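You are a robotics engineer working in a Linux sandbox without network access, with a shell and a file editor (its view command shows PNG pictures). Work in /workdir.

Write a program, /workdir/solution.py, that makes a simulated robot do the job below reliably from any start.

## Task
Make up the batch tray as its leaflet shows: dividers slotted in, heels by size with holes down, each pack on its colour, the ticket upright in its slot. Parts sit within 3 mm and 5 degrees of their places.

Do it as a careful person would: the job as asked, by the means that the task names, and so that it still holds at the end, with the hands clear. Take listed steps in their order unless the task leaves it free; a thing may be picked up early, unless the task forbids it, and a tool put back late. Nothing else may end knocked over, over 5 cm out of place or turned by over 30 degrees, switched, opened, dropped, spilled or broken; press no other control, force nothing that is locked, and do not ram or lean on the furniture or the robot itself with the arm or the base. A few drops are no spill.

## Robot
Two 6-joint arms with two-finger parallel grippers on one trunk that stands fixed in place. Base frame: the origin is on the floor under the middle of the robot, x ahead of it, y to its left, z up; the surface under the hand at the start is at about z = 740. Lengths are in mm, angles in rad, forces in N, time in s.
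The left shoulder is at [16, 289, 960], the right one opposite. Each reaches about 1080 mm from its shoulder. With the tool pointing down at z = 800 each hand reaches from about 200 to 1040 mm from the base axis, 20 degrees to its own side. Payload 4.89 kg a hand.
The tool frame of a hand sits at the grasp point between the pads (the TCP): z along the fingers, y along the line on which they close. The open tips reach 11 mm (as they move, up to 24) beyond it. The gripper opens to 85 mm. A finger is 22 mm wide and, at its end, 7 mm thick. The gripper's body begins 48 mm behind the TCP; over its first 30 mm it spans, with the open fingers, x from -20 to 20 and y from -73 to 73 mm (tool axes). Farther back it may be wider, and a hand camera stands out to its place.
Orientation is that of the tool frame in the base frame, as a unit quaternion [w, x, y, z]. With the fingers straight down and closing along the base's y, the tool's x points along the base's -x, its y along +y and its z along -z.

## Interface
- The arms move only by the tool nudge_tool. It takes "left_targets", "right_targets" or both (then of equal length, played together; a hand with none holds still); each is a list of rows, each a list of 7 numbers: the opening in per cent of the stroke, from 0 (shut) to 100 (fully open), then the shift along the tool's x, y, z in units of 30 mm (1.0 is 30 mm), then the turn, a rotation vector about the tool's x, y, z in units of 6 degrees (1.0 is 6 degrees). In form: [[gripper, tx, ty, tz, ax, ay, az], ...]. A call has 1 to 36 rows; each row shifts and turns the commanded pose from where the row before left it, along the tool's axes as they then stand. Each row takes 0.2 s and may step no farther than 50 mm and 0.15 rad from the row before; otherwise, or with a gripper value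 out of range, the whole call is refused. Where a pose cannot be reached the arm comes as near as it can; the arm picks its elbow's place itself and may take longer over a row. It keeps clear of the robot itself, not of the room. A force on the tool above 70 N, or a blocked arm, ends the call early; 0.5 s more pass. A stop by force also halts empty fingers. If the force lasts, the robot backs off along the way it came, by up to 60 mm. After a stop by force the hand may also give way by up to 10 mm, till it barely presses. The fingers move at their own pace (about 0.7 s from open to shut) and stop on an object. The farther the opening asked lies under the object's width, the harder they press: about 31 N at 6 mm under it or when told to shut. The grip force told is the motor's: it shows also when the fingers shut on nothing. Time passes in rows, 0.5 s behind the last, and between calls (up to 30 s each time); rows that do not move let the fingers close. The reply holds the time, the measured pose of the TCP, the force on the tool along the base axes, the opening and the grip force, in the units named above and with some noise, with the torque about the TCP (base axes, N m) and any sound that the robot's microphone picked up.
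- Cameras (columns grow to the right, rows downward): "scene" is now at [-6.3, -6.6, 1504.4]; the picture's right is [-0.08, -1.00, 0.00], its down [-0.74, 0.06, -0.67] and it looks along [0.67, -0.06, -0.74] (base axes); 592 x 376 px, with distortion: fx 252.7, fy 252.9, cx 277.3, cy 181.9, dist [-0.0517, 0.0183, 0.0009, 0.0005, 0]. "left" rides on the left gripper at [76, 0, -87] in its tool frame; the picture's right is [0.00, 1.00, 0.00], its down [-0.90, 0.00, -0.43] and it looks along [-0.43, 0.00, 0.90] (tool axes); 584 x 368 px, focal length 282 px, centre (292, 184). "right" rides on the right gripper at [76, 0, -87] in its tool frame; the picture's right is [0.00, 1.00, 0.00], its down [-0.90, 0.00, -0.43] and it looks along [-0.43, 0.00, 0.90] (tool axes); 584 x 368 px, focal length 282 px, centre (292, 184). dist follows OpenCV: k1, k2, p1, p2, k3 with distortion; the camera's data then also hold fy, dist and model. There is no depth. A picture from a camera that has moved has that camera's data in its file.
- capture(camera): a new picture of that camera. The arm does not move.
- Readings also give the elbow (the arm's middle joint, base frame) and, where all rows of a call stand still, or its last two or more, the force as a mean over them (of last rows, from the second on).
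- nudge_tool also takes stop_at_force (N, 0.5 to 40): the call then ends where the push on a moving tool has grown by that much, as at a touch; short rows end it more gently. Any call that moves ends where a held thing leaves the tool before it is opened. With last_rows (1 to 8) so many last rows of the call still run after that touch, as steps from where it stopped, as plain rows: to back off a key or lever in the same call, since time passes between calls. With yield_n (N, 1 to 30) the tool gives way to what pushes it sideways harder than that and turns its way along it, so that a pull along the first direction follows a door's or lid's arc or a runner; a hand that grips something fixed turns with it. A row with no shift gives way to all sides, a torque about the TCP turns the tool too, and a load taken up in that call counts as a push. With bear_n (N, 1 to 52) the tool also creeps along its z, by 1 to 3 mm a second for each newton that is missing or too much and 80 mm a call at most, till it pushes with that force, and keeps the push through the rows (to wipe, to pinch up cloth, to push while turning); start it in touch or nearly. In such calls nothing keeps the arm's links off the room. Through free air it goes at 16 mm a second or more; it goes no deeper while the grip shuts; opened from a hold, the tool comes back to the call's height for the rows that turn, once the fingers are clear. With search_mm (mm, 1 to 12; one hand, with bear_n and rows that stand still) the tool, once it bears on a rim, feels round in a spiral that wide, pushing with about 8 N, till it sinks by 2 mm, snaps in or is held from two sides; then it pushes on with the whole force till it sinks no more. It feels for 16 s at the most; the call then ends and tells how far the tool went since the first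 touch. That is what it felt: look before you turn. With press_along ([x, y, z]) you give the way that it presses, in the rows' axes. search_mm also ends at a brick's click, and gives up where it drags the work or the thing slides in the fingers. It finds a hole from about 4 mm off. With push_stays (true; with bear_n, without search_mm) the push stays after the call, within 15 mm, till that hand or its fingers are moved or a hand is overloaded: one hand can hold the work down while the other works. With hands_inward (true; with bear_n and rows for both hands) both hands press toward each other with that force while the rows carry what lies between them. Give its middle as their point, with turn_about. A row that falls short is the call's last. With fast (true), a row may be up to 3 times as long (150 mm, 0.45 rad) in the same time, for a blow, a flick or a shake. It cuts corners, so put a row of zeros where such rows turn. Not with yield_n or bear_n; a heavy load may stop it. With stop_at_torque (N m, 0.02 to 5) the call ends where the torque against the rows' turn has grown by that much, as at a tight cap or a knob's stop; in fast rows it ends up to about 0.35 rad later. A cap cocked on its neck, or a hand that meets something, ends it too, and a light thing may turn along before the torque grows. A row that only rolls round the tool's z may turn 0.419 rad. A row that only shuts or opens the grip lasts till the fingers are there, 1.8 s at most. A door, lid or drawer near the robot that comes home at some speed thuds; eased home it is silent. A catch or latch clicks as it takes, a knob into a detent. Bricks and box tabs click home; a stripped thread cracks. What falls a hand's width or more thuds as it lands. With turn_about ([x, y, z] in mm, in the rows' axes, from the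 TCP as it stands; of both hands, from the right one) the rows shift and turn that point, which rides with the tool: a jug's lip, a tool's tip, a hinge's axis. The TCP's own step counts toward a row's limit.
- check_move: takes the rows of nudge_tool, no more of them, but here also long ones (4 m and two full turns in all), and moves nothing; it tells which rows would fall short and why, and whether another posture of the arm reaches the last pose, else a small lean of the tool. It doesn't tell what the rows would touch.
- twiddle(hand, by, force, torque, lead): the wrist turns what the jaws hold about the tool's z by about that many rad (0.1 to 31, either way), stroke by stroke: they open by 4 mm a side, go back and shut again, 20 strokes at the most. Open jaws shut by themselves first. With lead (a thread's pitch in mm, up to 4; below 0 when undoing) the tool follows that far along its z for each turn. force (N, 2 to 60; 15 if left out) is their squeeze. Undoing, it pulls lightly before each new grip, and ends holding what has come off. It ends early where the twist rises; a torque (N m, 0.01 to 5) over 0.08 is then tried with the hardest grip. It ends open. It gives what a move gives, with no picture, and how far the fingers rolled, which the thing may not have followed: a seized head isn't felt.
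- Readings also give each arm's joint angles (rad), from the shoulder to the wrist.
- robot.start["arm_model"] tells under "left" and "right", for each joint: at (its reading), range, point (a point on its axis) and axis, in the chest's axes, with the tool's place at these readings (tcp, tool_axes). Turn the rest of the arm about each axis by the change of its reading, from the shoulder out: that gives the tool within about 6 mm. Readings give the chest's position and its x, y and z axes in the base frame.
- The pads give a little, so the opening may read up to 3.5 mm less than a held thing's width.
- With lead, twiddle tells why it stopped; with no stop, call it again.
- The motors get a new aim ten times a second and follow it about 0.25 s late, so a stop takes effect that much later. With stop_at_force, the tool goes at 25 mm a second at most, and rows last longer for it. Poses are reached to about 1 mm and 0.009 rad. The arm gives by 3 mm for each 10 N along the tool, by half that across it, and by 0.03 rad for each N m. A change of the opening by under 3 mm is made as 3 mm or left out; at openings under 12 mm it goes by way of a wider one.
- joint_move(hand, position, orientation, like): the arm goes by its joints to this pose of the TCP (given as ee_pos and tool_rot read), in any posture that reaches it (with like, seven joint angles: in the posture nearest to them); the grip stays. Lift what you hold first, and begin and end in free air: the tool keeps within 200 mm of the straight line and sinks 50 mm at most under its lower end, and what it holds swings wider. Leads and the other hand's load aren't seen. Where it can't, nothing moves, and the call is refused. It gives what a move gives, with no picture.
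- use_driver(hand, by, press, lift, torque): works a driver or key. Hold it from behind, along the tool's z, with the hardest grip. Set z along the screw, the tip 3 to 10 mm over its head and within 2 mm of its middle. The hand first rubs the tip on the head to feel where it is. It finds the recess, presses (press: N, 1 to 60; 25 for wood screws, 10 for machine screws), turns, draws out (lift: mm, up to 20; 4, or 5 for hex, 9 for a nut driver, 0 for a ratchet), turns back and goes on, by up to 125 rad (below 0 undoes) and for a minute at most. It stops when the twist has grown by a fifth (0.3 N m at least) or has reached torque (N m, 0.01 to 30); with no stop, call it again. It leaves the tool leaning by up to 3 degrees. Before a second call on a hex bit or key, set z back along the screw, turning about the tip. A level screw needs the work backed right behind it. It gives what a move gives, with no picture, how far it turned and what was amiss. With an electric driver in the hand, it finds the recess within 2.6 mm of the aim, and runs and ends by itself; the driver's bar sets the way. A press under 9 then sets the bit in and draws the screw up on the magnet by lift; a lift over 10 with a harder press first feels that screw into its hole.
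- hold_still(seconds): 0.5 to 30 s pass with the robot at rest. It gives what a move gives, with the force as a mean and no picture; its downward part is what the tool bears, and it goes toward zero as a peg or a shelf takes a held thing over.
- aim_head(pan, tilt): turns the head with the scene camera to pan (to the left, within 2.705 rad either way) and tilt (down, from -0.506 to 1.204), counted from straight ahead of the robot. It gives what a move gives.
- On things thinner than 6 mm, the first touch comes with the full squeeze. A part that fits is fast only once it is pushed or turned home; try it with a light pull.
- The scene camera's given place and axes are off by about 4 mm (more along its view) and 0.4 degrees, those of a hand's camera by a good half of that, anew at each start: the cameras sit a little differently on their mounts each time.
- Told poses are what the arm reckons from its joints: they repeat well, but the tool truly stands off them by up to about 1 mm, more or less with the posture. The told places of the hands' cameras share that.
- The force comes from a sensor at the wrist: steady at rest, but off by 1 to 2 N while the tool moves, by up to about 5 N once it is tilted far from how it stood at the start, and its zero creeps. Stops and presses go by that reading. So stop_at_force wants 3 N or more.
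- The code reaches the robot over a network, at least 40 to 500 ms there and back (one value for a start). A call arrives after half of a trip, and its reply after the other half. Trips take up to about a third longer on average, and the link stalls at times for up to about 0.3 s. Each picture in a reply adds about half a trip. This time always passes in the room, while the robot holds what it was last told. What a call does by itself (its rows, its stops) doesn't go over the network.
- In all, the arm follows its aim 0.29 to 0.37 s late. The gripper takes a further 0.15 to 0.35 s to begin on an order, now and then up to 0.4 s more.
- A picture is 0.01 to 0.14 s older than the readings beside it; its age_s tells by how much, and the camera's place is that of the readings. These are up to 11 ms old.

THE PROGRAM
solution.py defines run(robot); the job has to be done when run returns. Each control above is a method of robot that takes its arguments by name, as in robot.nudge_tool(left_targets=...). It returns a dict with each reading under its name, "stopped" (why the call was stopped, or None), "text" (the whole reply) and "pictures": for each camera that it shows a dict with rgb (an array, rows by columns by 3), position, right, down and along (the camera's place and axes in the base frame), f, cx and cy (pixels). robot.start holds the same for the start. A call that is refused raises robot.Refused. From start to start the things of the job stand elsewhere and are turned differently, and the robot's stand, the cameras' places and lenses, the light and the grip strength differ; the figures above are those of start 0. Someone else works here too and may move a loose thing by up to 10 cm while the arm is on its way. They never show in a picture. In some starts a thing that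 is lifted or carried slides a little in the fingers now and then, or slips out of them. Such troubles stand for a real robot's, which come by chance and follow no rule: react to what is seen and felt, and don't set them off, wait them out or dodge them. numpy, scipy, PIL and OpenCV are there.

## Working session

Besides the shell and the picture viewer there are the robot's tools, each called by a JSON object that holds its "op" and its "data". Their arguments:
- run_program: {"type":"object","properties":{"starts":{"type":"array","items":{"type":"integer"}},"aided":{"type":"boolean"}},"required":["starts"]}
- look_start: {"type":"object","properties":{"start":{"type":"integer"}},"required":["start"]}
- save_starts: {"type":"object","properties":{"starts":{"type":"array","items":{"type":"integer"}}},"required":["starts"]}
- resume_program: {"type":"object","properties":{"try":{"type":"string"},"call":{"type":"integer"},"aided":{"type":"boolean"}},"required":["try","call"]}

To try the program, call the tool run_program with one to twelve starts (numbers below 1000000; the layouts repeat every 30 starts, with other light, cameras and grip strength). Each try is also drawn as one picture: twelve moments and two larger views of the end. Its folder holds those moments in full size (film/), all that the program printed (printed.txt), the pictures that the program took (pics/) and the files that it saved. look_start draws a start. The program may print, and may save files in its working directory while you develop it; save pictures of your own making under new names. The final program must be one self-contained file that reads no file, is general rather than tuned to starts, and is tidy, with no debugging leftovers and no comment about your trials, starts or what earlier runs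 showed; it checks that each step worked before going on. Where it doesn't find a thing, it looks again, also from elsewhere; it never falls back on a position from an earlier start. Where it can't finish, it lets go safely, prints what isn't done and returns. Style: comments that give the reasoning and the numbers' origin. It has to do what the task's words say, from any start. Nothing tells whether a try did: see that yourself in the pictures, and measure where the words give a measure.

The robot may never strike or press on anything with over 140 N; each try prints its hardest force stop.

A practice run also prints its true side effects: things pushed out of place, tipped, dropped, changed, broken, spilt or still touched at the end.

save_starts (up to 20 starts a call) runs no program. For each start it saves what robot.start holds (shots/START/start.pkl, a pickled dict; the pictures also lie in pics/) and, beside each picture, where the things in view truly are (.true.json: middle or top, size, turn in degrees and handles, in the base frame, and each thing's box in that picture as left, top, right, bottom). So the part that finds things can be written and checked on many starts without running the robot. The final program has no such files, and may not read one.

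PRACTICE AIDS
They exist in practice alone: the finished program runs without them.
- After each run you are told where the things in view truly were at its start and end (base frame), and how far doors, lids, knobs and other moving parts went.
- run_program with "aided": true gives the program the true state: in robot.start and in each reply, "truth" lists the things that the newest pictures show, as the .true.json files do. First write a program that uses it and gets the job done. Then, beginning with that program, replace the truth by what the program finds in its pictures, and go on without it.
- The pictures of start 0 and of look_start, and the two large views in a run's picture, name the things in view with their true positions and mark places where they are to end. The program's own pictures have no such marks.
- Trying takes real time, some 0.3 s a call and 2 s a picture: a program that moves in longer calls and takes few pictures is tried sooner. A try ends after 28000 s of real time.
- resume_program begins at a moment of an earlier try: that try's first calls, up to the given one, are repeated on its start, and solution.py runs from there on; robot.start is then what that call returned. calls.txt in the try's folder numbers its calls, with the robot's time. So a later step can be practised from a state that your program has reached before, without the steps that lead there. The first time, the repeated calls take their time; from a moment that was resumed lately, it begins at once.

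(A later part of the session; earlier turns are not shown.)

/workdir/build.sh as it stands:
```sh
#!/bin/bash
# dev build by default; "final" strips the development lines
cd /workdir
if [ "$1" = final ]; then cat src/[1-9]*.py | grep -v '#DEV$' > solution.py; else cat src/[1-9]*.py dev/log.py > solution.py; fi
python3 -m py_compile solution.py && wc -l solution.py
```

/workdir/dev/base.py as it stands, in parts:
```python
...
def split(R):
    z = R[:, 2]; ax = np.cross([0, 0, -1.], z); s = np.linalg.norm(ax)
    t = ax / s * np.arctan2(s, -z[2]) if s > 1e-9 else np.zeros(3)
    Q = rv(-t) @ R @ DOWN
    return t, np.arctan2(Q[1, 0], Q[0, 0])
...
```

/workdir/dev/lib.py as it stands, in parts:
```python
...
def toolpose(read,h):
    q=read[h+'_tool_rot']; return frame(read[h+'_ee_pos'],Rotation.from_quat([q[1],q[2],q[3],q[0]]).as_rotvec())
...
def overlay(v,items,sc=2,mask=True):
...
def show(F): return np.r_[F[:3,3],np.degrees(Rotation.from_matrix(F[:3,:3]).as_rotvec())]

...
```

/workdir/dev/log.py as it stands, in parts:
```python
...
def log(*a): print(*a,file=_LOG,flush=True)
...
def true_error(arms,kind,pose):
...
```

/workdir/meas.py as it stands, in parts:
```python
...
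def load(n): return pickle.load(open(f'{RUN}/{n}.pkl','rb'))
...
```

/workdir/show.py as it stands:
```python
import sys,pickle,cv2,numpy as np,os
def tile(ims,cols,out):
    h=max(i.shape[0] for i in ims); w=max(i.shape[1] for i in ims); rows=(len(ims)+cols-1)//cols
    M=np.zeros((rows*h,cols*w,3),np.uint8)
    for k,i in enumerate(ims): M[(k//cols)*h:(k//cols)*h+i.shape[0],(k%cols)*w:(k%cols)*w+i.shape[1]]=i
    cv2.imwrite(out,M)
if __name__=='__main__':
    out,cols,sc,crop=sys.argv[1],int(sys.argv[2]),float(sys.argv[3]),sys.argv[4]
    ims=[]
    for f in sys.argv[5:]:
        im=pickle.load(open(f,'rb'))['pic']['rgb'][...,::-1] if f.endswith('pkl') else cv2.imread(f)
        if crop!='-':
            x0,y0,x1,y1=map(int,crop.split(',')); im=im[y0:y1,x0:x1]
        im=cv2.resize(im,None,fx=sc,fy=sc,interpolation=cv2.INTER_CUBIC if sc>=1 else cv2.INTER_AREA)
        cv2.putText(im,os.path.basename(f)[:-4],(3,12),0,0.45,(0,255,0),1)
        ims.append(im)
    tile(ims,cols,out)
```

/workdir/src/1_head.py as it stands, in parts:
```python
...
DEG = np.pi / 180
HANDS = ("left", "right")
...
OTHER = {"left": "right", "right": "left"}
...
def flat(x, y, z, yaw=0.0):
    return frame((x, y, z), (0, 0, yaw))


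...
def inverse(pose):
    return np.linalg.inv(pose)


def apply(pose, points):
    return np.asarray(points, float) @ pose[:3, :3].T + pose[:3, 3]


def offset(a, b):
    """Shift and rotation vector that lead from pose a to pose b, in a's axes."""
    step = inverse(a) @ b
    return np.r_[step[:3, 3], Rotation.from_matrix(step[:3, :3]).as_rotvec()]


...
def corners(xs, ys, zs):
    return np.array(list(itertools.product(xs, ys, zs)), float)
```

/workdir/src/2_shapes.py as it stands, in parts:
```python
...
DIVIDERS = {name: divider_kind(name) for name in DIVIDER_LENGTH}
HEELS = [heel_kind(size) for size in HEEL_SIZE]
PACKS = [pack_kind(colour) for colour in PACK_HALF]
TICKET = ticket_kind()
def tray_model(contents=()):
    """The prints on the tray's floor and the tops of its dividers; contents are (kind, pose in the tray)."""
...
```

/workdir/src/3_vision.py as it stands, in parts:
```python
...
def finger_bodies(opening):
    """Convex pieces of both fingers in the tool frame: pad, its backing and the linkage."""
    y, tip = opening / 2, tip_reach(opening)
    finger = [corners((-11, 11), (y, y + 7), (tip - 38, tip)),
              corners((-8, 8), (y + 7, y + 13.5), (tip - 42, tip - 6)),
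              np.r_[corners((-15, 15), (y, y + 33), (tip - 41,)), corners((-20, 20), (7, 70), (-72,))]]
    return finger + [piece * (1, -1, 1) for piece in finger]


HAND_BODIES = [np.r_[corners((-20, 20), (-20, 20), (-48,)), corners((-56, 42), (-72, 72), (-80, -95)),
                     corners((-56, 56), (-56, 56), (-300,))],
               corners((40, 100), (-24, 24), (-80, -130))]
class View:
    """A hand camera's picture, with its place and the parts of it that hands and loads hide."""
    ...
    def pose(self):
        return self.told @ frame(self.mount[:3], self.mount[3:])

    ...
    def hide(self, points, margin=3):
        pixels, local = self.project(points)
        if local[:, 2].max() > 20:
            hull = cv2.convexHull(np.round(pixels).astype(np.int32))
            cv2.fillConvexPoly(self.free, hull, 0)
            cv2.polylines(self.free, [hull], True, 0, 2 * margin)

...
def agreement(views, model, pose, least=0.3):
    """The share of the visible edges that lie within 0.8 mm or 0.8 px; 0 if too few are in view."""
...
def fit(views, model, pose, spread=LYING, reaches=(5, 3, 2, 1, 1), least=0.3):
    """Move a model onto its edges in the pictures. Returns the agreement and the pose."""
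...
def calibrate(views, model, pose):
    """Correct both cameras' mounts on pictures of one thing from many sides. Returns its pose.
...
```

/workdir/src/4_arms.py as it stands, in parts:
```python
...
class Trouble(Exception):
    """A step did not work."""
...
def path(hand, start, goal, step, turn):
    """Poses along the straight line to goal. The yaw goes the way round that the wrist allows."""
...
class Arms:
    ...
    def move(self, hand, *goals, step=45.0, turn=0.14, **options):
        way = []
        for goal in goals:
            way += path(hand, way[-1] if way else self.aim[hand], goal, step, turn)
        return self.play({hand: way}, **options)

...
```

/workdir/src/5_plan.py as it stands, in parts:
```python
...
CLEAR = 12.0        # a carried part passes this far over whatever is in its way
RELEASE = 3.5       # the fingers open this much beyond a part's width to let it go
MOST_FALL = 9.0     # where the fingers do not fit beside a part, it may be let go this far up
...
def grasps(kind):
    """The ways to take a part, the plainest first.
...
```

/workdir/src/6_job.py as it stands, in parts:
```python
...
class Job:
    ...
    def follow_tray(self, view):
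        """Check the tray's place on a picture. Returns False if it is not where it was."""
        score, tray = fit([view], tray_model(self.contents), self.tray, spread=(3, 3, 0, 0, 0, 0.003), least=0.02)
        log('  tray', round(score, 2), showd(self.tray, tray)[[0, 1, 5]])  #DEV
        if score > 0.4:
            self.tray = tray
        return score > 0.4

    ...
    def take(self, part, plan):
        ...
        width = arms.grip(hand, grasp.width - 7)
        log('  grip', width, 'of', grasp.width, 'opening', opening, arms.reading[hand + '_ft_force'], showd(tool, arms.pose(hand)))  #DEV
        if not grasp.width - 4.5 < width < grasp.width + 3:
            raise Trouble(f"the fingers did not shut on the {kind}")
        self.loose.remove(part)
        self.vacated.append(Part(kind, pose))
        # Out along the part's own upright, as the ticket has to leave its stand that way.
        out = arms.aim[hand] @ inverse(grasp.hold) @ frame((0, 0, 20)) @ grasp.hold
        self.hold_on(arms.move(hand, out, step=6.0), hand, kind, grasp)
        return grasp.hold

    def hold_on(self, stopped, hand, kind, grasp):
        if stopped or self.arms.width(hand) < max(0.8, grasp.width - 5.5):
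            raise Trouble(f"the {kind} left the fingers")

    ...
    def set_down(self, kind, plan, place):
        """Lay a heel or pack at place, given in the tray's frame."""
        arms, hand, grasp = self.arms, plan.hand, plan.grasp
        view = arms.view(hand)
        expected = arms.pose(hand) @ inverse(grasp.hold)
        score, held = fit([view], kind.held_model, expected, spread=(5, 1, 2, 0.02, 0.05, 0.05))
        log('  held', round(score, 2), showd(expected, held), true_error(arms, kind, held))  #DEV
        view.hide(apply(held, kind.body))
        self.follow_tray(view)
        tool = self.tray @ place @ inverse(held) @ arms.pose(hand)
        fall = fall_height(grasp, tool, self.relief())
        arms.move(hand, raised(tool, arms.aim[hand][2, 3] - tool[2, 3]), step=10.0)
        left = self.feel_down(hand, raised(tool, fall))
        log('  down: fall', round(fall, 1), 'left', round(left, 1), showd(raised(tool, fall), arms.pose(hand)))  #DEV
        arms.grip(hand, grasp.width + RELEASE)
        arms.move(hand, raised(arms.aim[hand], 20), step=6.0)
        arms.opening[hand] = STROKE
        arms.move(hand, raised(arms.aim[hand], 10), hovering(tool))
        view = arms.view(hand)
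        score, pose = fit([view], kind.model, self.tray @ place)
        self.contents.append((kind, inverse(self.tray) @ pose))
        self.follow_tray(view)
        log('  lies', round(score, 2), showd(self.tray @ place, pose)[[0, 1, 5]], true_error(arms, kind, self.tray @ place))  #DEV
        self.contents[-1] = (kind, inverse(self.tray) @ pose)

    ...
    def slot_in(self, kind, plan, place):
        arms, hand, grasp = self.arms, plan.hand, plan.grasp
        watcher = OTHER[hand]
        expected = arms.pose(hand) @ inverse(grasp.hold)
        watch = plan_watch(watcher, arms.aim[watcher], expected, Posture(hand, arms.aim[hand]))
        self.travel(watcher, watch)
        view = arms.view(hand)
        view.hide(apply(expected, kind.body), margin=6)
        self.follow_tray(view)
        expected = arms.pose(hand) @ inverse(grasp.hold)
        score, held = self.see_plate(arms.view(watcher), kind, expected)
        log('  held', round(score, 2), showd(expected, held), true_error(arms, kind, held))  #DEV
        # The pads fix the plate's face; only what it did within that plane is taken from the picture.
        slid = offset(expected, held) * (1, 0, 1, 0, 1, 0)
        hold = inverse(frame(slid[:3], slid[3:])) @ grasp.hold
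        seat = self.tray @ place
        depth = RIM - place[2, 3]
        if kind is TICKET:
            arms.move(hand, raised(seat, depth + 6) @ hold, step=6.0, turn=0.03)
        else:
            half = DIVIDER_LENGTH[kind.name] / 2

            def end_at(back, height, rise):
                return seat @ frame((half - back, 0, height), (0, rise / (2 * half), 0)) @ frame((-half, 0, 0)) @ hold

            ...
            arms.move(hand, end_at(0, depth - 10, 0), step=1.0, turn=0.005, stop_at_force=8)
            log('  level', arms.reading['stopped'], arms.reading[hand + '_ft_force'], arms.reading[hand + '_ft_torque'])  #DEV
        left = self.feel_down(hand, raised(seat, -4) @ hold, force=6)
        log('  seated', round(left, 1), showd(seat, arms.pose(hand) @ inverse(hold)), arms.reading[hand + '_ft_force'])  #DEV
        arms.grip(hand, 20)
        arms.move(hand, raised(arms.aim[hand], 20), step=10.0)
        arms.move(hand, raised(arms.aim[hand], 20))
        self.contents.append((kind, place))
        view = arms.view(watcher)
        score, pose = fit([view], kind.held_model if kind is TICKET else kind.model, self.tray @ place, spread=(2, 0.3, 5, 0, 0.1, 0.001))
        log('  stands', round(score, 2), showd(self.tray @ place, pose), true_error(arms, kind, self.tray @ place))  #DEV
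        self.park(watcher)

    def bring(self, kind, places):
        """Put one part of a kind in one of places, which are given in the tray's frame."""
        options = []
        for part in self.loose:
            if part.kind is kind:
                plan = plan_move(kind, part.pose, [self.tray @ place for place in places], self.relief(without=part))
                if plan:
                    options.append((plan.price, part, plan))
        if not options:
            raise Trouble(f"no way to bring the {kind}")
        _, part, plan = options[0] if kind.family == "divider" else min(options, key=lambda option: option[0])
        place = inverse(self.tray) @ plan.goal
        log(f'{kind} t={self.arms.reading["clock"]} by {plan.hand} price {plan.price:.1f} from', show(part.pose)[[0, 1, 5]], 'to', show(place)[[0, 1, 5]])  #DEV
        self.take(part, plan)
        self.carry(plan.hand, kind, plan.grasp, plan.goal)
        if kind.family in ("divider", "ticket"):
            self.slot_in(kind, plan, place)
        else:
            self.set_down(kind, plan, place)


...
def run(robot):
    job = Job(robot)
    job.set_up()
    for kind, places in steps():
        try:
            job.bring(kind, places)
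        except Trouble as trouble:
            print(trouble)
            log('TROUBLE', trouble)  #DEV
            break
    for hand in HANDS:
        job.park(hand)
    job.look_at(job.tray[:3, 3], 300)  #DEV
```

View /workdir/runs/010_start30/film.png

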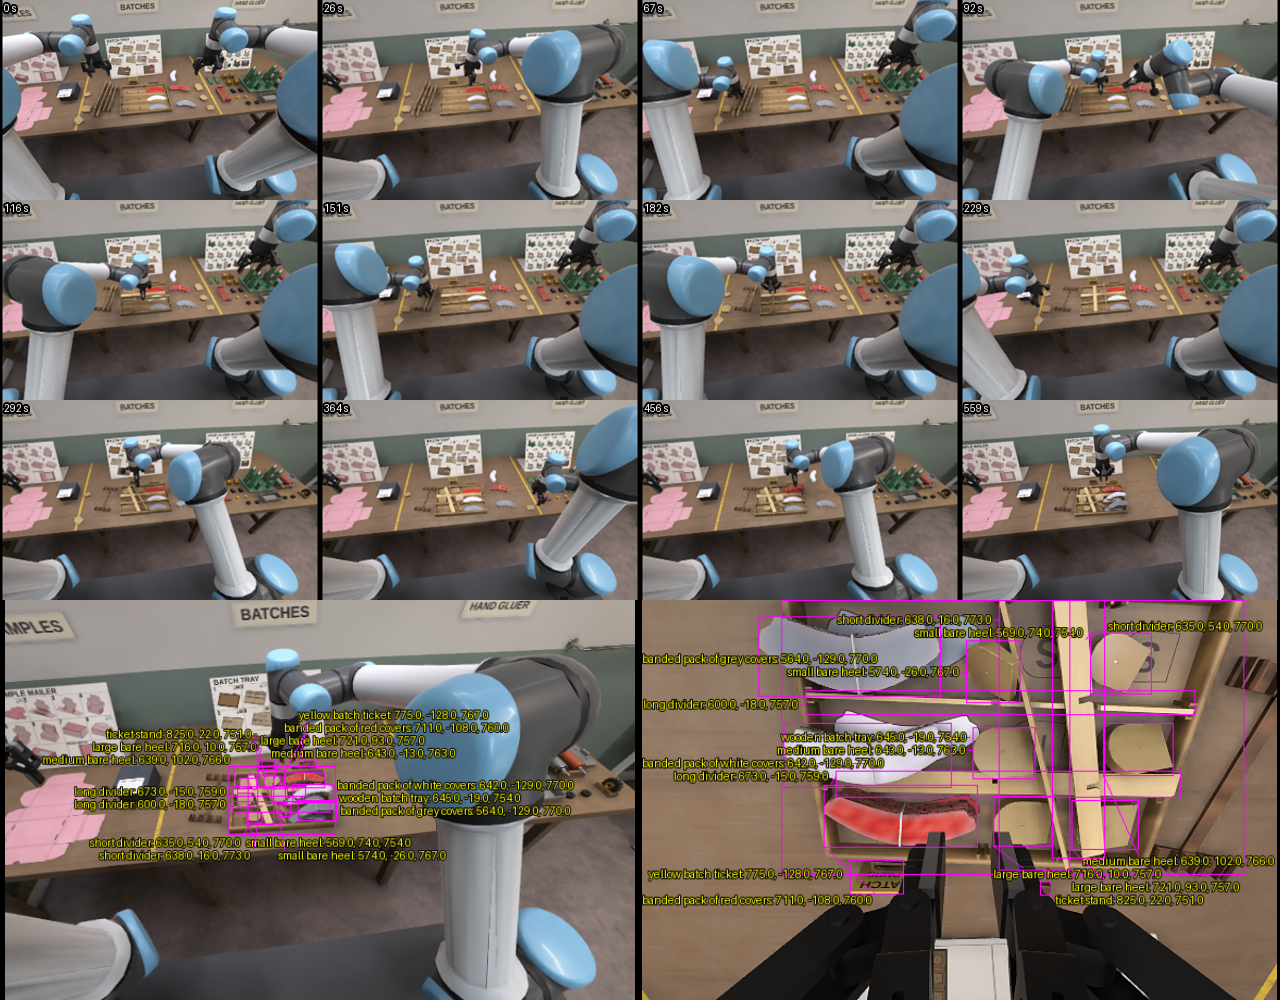

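```bash
cd /workdir && cat >> dev/lib.py <<'EOF'

def loadrun(run,mounts=None):
    """{call number: View} of a run with the spy wrapper"""
    ps=sorted(glob.glob(run+'/p[0-9]*.pkl'),key=lambda f:int(os.path.basename(f)[1:-4]))
    out={}
    js=[(f,json.load(open(f))) for f in sorted(glob.glob(run+'/pics/*.json'),key=lambda f:int(os.path.basename(f).split('_')[0])) if 'true' not in f and not os.path.basename(f).startswith('000_')]
    k=0
    for f in ps:
        d=pickle.load(open(f,'rb')); h=d['hand']
        while not (js[k][0].endswith(h+'.json') and np.allclose(js[k][1].get('position',js[k][1].get('pos')),d['pic']['position'],atol=0.2)): k+=1
        d['pic']['rgb']=cv2.imread(js[k][0][:-5]+'.png')[...,::-1]; png=js[k][0][:-5]+'.png'; k+=1
        v=View(h,d['pic'],np.zeros(6) if mounts is None else mounts[h]); v.read=d['read']; v.rgb=d['pic']['rgb']; v.name=os.path.basename(f); v.truth=d['truth']; v.png=png
        v.tool={k_:toolpose(d['read'],k_) for k_ in HANDS}
        for k_ in HANDS:
            for b in finger_bodies(d['read'][k_+'_gripper_width'])+(HAND_BODIES if k_!=h else []): v.hide(apply(v.tool[k_],b))
        out[int(os.path.basename(f)[1:-4])]=v
    return out
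def showd(a,b): return offset(a,b)/[1,1,1,DEG,DEG,DEG]
EOF
cat runs/010_start30/pics/003_left.json; ls runs/010_start30/pics | wc -l; python3 -c "
exec(open('dev/lib.py').read())
V=loadrun('runs/010_start30')
print({k:(v.hand,os.path.basename(v.png)) for k,v in V.items()})
print(V[32].truth)
"
```

```text
{"position": [738.8, 289.9, 1169.3], "right": [0.0014, 1.0, 0.0011], "down": [0.8918, -0.0018, 0.4525], "along": [0.4525, 0.0004, -0.8918], "f": 282.5, "cx": 292.0, "cy": 184.0, "age_s": 0.101}122
{3: ('left', '003_left.png'), 4: ('right', '005_right.png'), 7: ('left', '008_left.png'), 8: ('right', '009_right.png'), 11: ('right', '014_right.png'), 13: ('right', '016_right.png'), 15: ('right', '019_right.png'), 18: ('left', '023_left.png'), 20: ('left', '025_left.png'), 22: ('left', '028_left.png'), 24: ('left', '031_left.png'), 31: ('left', '040_left.png'), 32: ('right', '041_right.png'), 41: ('right', '053_right.png'), 44: ('left', '057_left.png'), 51: ('left', '067_left.png'), 52: ('right', '068_right.png'), 61: ('right', '079_right.png'), 64: ('left', '083_left.png'), 71: ('left', '092_left.png'), 72: ('right', '093_right.png'), 81: ('right', '103_right.png'), 84: ('left', '107_left.png'), 91: ('left', '115_left.png'), 92: ('right', '116_right.png'), 101: ('right', '127_right.png'), 104: ('left', '131_left.png'), 110: ('left', '138_left.png'), 116: ('left', '144_left.png'), 119: ('right', '148_right.png'), 125: ('right', '155_right.png'), 131: ('right', '162_right.png'), 134: ('left', '165_left.png'), 140: ('left', '172_left.png'), 146: ('left', '179_left.png'), 149: ('right', '182_right.png'), 155: ('right', '189_right.png'), 161: ('right', '195_right.png'), 163: ('right', '198_right.png'), 169: ('right', '204_right.png'), 175: ('right', '211_right.png'), 178: ('left',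 '214_left.png'), 185: ('left', '222_left.png'), 191: ('left', '228_left.png'), 194: ('right', '232_right.png'), 200: ('right', '238_right.png'), 206: ('right', '245_right.png'), 208: ('right', '247_right.png'), 214: ('right', '253_right.png'), 220: ('right', '260_right.png'), 222: ('right', '262_right.png'), 228: ('right', '268_right.png'), 234: ('right', '275_right.png'), 236: ('right', '277_right.png'), 243: ('right', '285_right.png'), 244: ('left', '286_left.png'), 250: ('left', '292_left.png'), 254: ('right', '296_right.png')}
[{'name': 'wooden batch tray', 'centre': [651.0, -49.0, 754.0], 'size': [336.0, 264.0, 28.0], 'yaw': -91.0, 'tilt': 0, 'foot_top_z': [740.0, 768.0]}, {'name': 'small bare heel', 'centre': [510.0, -474.0, 748.0], 'size': [46.0, 39.0, 16.0], 'yaw': -98.0, 'tilt': 0, 'foot_top_z': [740.0, 756.0]}, {'name': 'small bare heel', 'centre': [734.0, 363.0, 748.0], 'size': [46.0, 39.0, 16.0], 'yaw': 123.0, 'tilt': 0, 'foot_top_z': [740.0, 756.0]}, {'name': 'banded pack of grey covers', 'centre': [558.0, -315.0, 751.0], 'size': [128.0, 50.0, 22.0], 'yaw': -101.0, 'tilt': 0, 'foot_top_z': [740.0, 762.0]}, {'name': 'medium bare heel', 'centre': [517.0, 378.0, 749.0], 'size': [53.0, 45.0, 19.0], 'yaw': 51.0, 'tilt': 0, 'foot_top_z': [740.0, 759.0]}, {'name': 'medium bare heel', 'centre': [597.0, -457.0, 749.0], 'size': [53.0, 45.0, 19.0], 'yaw': 116.0, 'tilt': 0, 'foot_top_z': [740.0, 759.0]}, {'name': 'banded pack of white covers', 'centre': [850.0, -297.0, 751.0], 'size': [136.0, 50.0, 22.0], 'yaw': -16.0, 'tilt': 0, 'foot_top_z': [740.0, 762.0]}, {'name': 'large bare heel', 'centre': [702.0, -458.0, 751.0], 'size': [60.0, 51.0, 22.0], 'yaw': 8.0, 'tilt': 0, 'foot_top_z': [740.0, 762.0]}, {'name': 'large bare heel', 'centre': [601.0, 346.0, 751.0], 'size':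 [60.0, 51.0, 22.0], 'yaw': 88.0, 'tilt': 0, 'foot_top_z': [740.0, 762.0]}, {'name': 'banded pack of red covers', 'centre': [707.0, -313.0, 751.0], 'size': [146.0, 49.0, 22.0], 'yaw': -106.0, 'tilt': 0, 'foot_top_z': [740.0, 762.0]}, {'name': 'long divider', 'centre': [683.0, -50.0, 792.0], 'size': [319.0, 4.0, 22.0], 'yaw': -91.0, 'tilt': 0, 'foot_top_z': [780.0, 804.0]}, {'name': 'short divider', 'centre': [678.0, 201.0, 757.0], 'size': [233.0, 4.0, 22.0], 'yaw': -12.0, 'tilt': 0, 'foot_top_z': [746.0, 768.0]}, {'name': 'long divider', 'centre': [684.0, 231.0, 757.0], 'size': [319.0, 4.0, 22.0], 'yaw': -12.0, 'tilt': 0, 'foot_top_z': [746.0, 768.0]}, {'name': 'short divider', 'centre': [671.0, 172.0, 757.0], 'size': [233.0, 4.0, 22.0], 'yaw': -12.0, 'tilt': 0, 'foot_top_z': [746.0, 768.0]}, {'name': 'yellow batch ticket', 'centre': [825.0, 22.0, 775.0], 'size': [66.0, 2.0, 55.0], 'yaw': -95.0, 'tilt': 0, 'foot_top_z': [748.0, 803.0]}, {'name': 'ticket stand', 'centre': [825.0, 22.0, 751.0], 'size': [60.0, 40.0, 22.0], 'yaw': -95.0, 'tilt': 0, 'foot_top_z': [740.0, 762.0]}]
```

```bash
cd /workdir && cat > t7.py <<'EOF'
exec(open('dev/lib.py').read())
V=loadrun('runs/010_start30')
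views=[V[k] for k in (3,4,7,8,11,13,15,18,20,22)]
tray,mounts=calibrate(views,tray_model(),flat(643.3,-47.9,740,-90.8*DEG))
print(show(tray),mounts)
pickle.dump((tray,mounts),open('runs/010_start30/cal.pickle','wb'))
V=loadrun('runs/010_start30',mounts)
ims=[]
for k,kind in ((110,HEELS[0]),(125,HEELS[0]),(169,HEELS[2]),(200,PACKS[0])):
    v=V[k]
    best=None
    for g in grasps(kind)[:30]:
        e=v.tool[v.hand]@inverse(g.hold)
        s=agreement([v],kind.held_model,e)
        if best is None or s>best[0]: best=(s,e,g)
    print(k,best[0],best[2].price)
    ims.append(overlay(v,[(kind.held_model,best[1])],2)[200:,200:-200])
cv2.imwrite('v/a.png',np.vstack([np.hstack(ims[:2]),np.hstack(ims[2:])]))
EOF
python3 t7.py
```

```text
[643.11 -48.09 740.    -0.    -0.   -90.85] {'left': array([-1.32,  0.37, -0.62, -0.  , -0.  , -0.  ]), 'right': array([-3.45, -1.95, -2.04,  0.  , -0.01, -0.  ])}
110 0.6381725994870067 0.0
125 0.614128935504967 0.0
169 0.7511001416158093 7.0
200 0.5527675995286906 0.0
```

View /workdir/v/a.png

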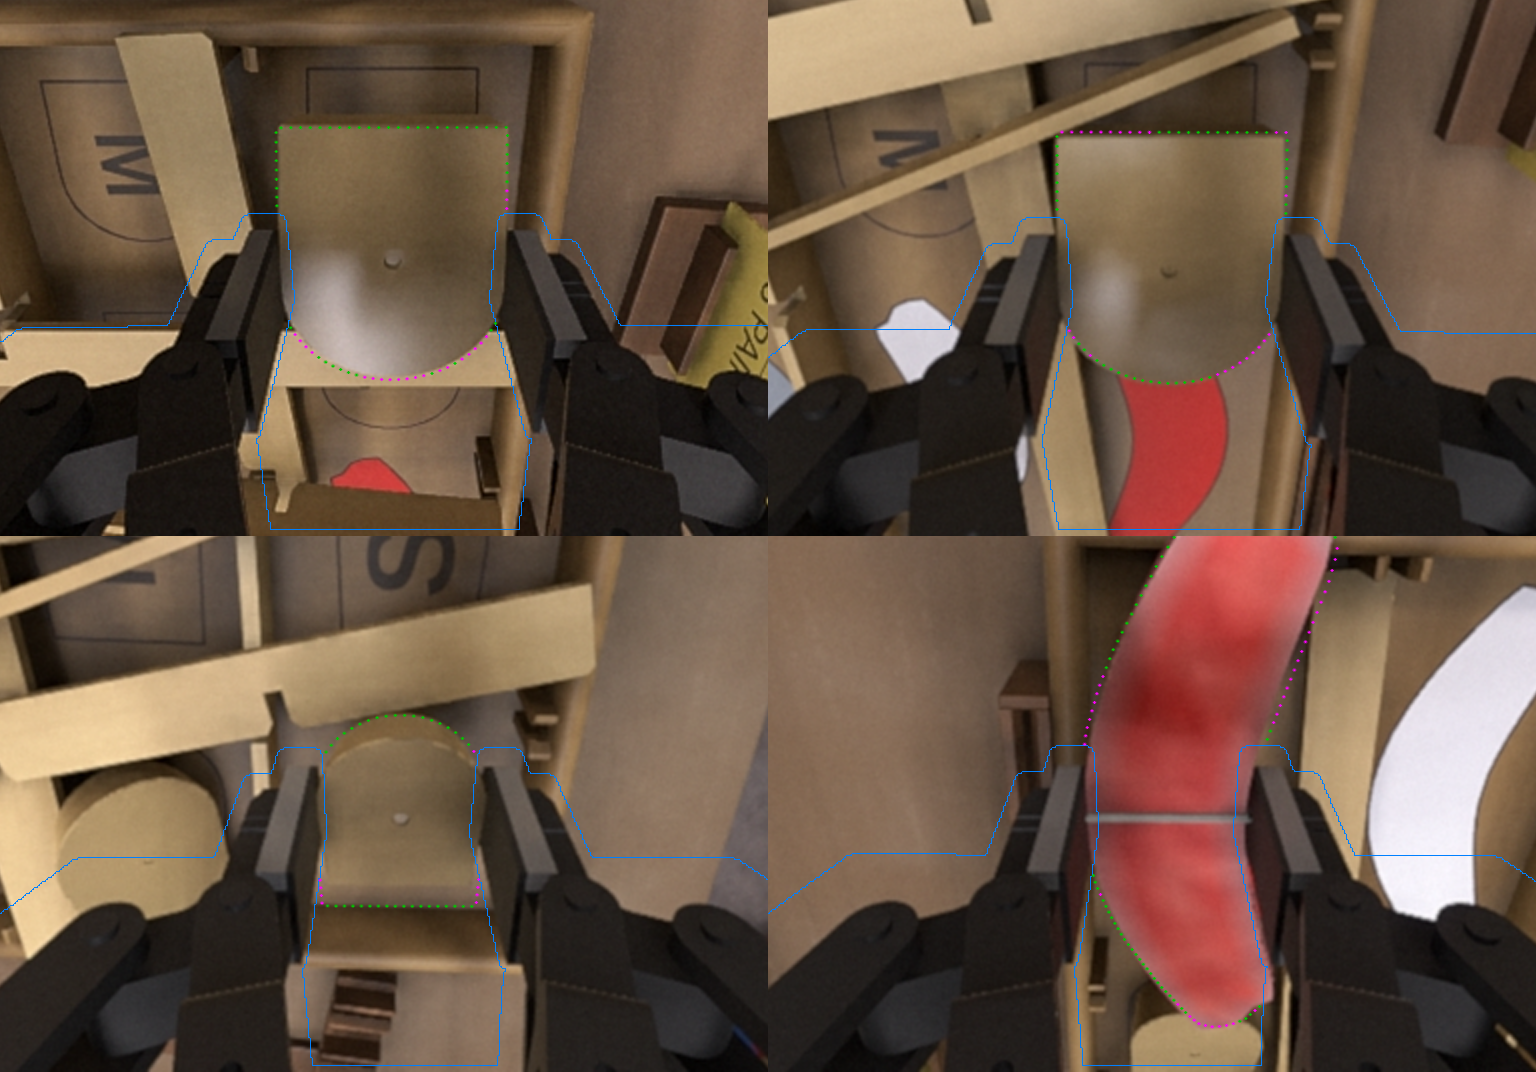

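```bash
cd /workdir && cat > t7.py <<'EOF'
exec(open('dev/lib.py').read())
tray,mounts=pickle.load(open('runs/010_start30/cal.pickle','rb'))
V=loadrun('runs/010_start30',mounts)
ims=[]
for k,kind,h in ((32,DIVIDERS['long'],'left'),(72,DIVIDERS['short'],'left'),(244,TICKET,'right'),(31,DIVIDERS['long'],'left')):
    v=V[k]
    best=None
    for g in grasps(kind)[:12]:
        e=v.tool[h]@inverse(g.hold)
        s=agreement([v],kind.held_model,e,0.05)
        if best is None or s>best[0]: best=(s,e,g)
    print(k,best[0],best[2].price)
    ims.append(overlay(v,[(kind.held_model,best[1])],2)[:600,150:-150])
cv2.imwrite('v/a.png',np.vstack([np.hstack(ims[:2]),np.hstack(ims[2:])]))
EOF
python3 t7.py
```

```text
32 0.6845624471094711 0.0
72 0.24079211775696915 0.0
244 0.3605085933909697 0.0
31 0.5918062250569182 0.0
```

View /workdir/v/a.png

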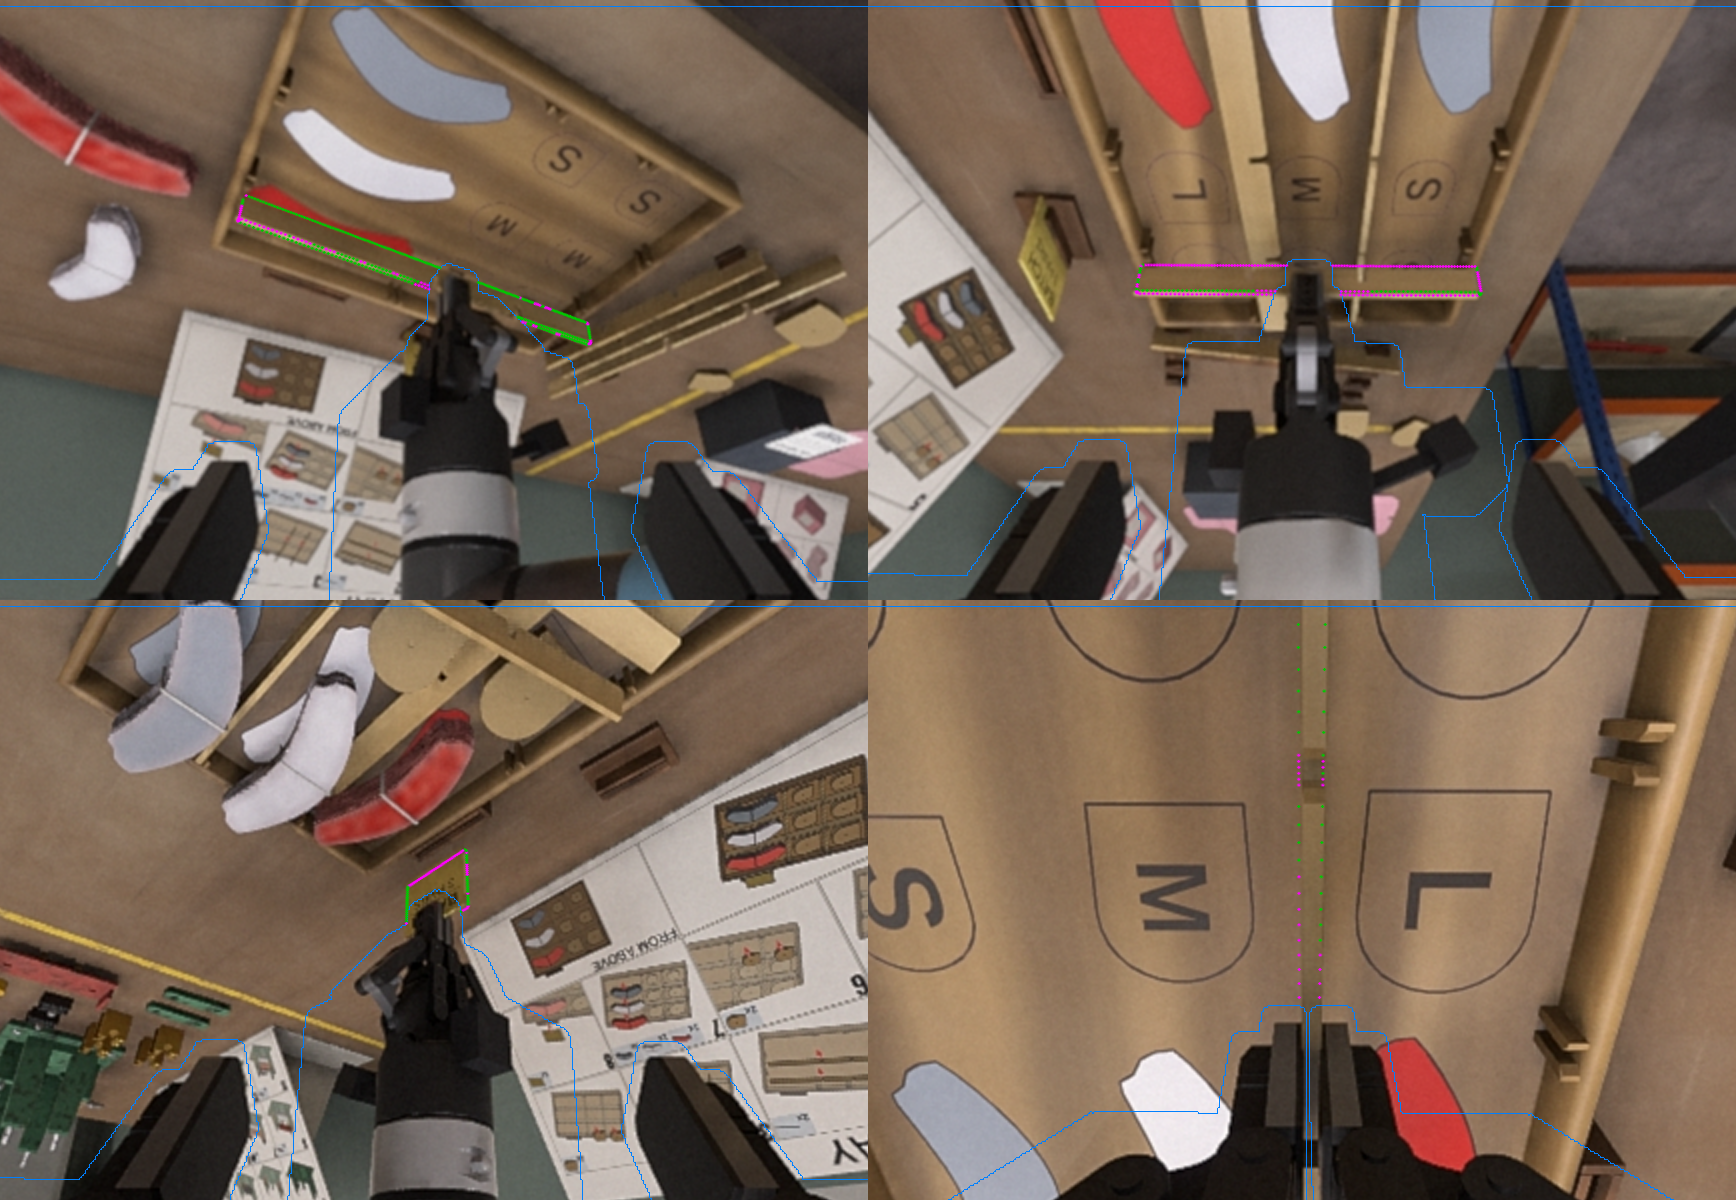

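```bash
cd /workdir && cat > t7.py <<'EOF'
exec(open('dev/lib.py').read())
import re
last={}
for f in sorted(glob.glob(sys.argv[1]+'/p[0-9]*.pkl')):
    d=pickle.load(open(f,'rb'))
    for t in d['truth']:
        if 'tray' in t['name']: print(os.path.basename(f),d['hand'],d['read']['clock'],t['centre'],t['yaw'], d['read'][d['hand']+'_ee_pos'])
EOF
python3 t7.py runs/010_start30 | sed -n '1,2p;24,42p'; sed -n 146,156p runs/010_start30/calls.txt
```

```text
p003.pkl left 4.9 [651.0, -49.0, 754.0] -91.0 [818.1, 290.1, 1083.6]
p004.pkl right 4.9 [651.0, -49.0, 754.0] -91.0 [818.3, -290.8, 1085.0]
p091.pkl left 202.2 [651.0, -49.0, 754.0] -91.0 [642.8, -52.0, 811.1]
p092.pkl right 202.2 [651.0, -49.0, 754.0] -91.0 [638.9, -246.4, 1007.3]
p101.pkl right 219.6 [651.0, -49.0, 754.0] -91.0 [638.7, -246.7, 1007.3]
p104.pkl left 228.6 [651.0, -49.0, 754.0] -91.0 [600.7, 351.1, 847.1]
p110.pkl left 247.1 [651.0, -49.0, 754.0] -91.0 [722.5, 65.3, 811.7]
p116.pkl left 257.2 [651.0, -49.0, 754.0] -91.0 [724.7, 65.3, 850.2]
p119.pkl right 264.6 [651.0, -49.0, 754.0] -91.0 [705.4, -457.5, 846.6]
p125.pkl right 280.8 [651.0, -48.0, 754.0] -91.0 [720.6, -17.2, 812.1]
p131.pkl right 292.0 [651.0, -48.0, 754.0] -91.0 [716.8, -10.8, 850.1]
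p134.pkl left 299.5 [651.0, -48.0, 754.0] -91.0 [518.3, 381.8, 845.3]
p140.pkl left 316.7 [651.0, -48.0, 754.0] -91.0 [643.5, 68.5, 810.5]
p146.pkl left 325.9 [651.0, -48.0, 754.0] -91.0 [645.2, 64.0, 852.3]
p149.pkl right 333.5 [651.0, -48.0, 754.0] -91.0 [595.0, -453.6, 844.9]
p155.pkl right 350.9 [645.0, -19.0, 754.0] -93.0 [643.5, -13.6, 810.2]
p161.pkl right 360.2 [645.0, -19.0, 754.0] -93.0 [644.3, -13.8, 851.9]
p163.pkl right 364.3 [645.0, -19.0, 754.0] -93.0 [507.1, -475.7, 844.8]
p169.pkl right 379.8 [645.0, -19.0, 754.0] -93.0 [565.1, 70.1, 808.9]
p175.pkl right 388.6 [645.0, -19.0, 754.0] -93.0 [568.1, 73.8, 848.1]
p178.pkl left 397.9 [645.0, -19.0, 754.0] -93.0 [731.3, 365.1, 843.6]
146 326.2 s capture
147 330.4 s nudge_tool
148 333.5 s nudge_tool
149 333.7 s capture
150 335.8 s nudge_tool
151 339.6 s nudge_tool
152 342.4 s nudge_tool
153 344.1 s nudge_tool
154 350.9 s nudge_tool
155 351.1 s capture
156 352.5 s nudge_tool
```

```bash
cd /workdir && cp -r src /tmp/src_v1 && python3 - <<'EOF'
import re
p='src/3_vision.py'; s=open(p).read()
s=s.replace("""              corners((-8, 8), (y + 7, y + 13.5), (tip - 42, tip - 6)),
""","""              np.r_[corners((-8, 8), (y + 7,), (tip - 42, tip - 6)), corners((-8, 8), (y + 13.5,), (tip - 42, tip - 10))],
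""")
open(p,'w').write(s)
p='src/5_plan.py'; s=open(p).read()
s=s.replace("RELEASE = 3.5 ","RELEASE = 2.0 ")
open(p,'w').write(s)
p='src/6_job.py'; s=open(p).read()
a=s.index("        score, held = fit([view], kind.held_model, expected, spread=(5, 1, 2")
b=s.index("        view.hide(apply(held, kind.body))")
s=s[:a]+"""        held = expected
        log('  held', round(agreement([view], kind.held_model, held), 2), true_error(arms, kind, held))  #DEV
"""+s[b:]
a=s.index("        watcher = OTHER[hand]\n")
b=s.index("        seat = self.tray @ place\n")
s=s[:a]+"""        expected = arms.pose(hand) @ inverse(grasp.hold)
        view = arms.view(hand)
        view.hide(apply(expected, kind.body), margin=6)
        self.follow_tray(view)
        log('  held', true_error(arms, kind, expected))  #DEV
        hold = grasp.hold
"""+s[b:]
a=s.index("        view = arms.view(watcher)\n")
b=s.index("    def bring(")
s=s[:a]+"""        view = arms.view(hand)
        log('  stands', true_error(arms, kind, self.tray @ place))  #DEV
        if left > 9:
            raise Trouble('not seated')

"""+s[b:]
s=s.replace("""        self.hold_on(arms.move(hand, out, step=6.0), hand, kind, grasp)
""","""        arms.view(hand); log('  gripped', true_error(arms, kind, arms.pose(hand) @ inverse(grasp.hold)))  #DEV
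        self.hold_on(arms.move(hand, out, step=6.0), hand, kind, grasp)
""")
s=s.replace("""            log('TROUBLE', trouble)  #DEV
            break
""","""            log('TROUBLE', trouble)  #DEV
            for hand in HANDS: job.arms.view(hand); log(job.arms.reading['text'], job.arms.robot.truth)  #DEV
            break
""")
open(p,'w').write(s)
EOF
./build.sh
```

```text
1214 solution.py
```

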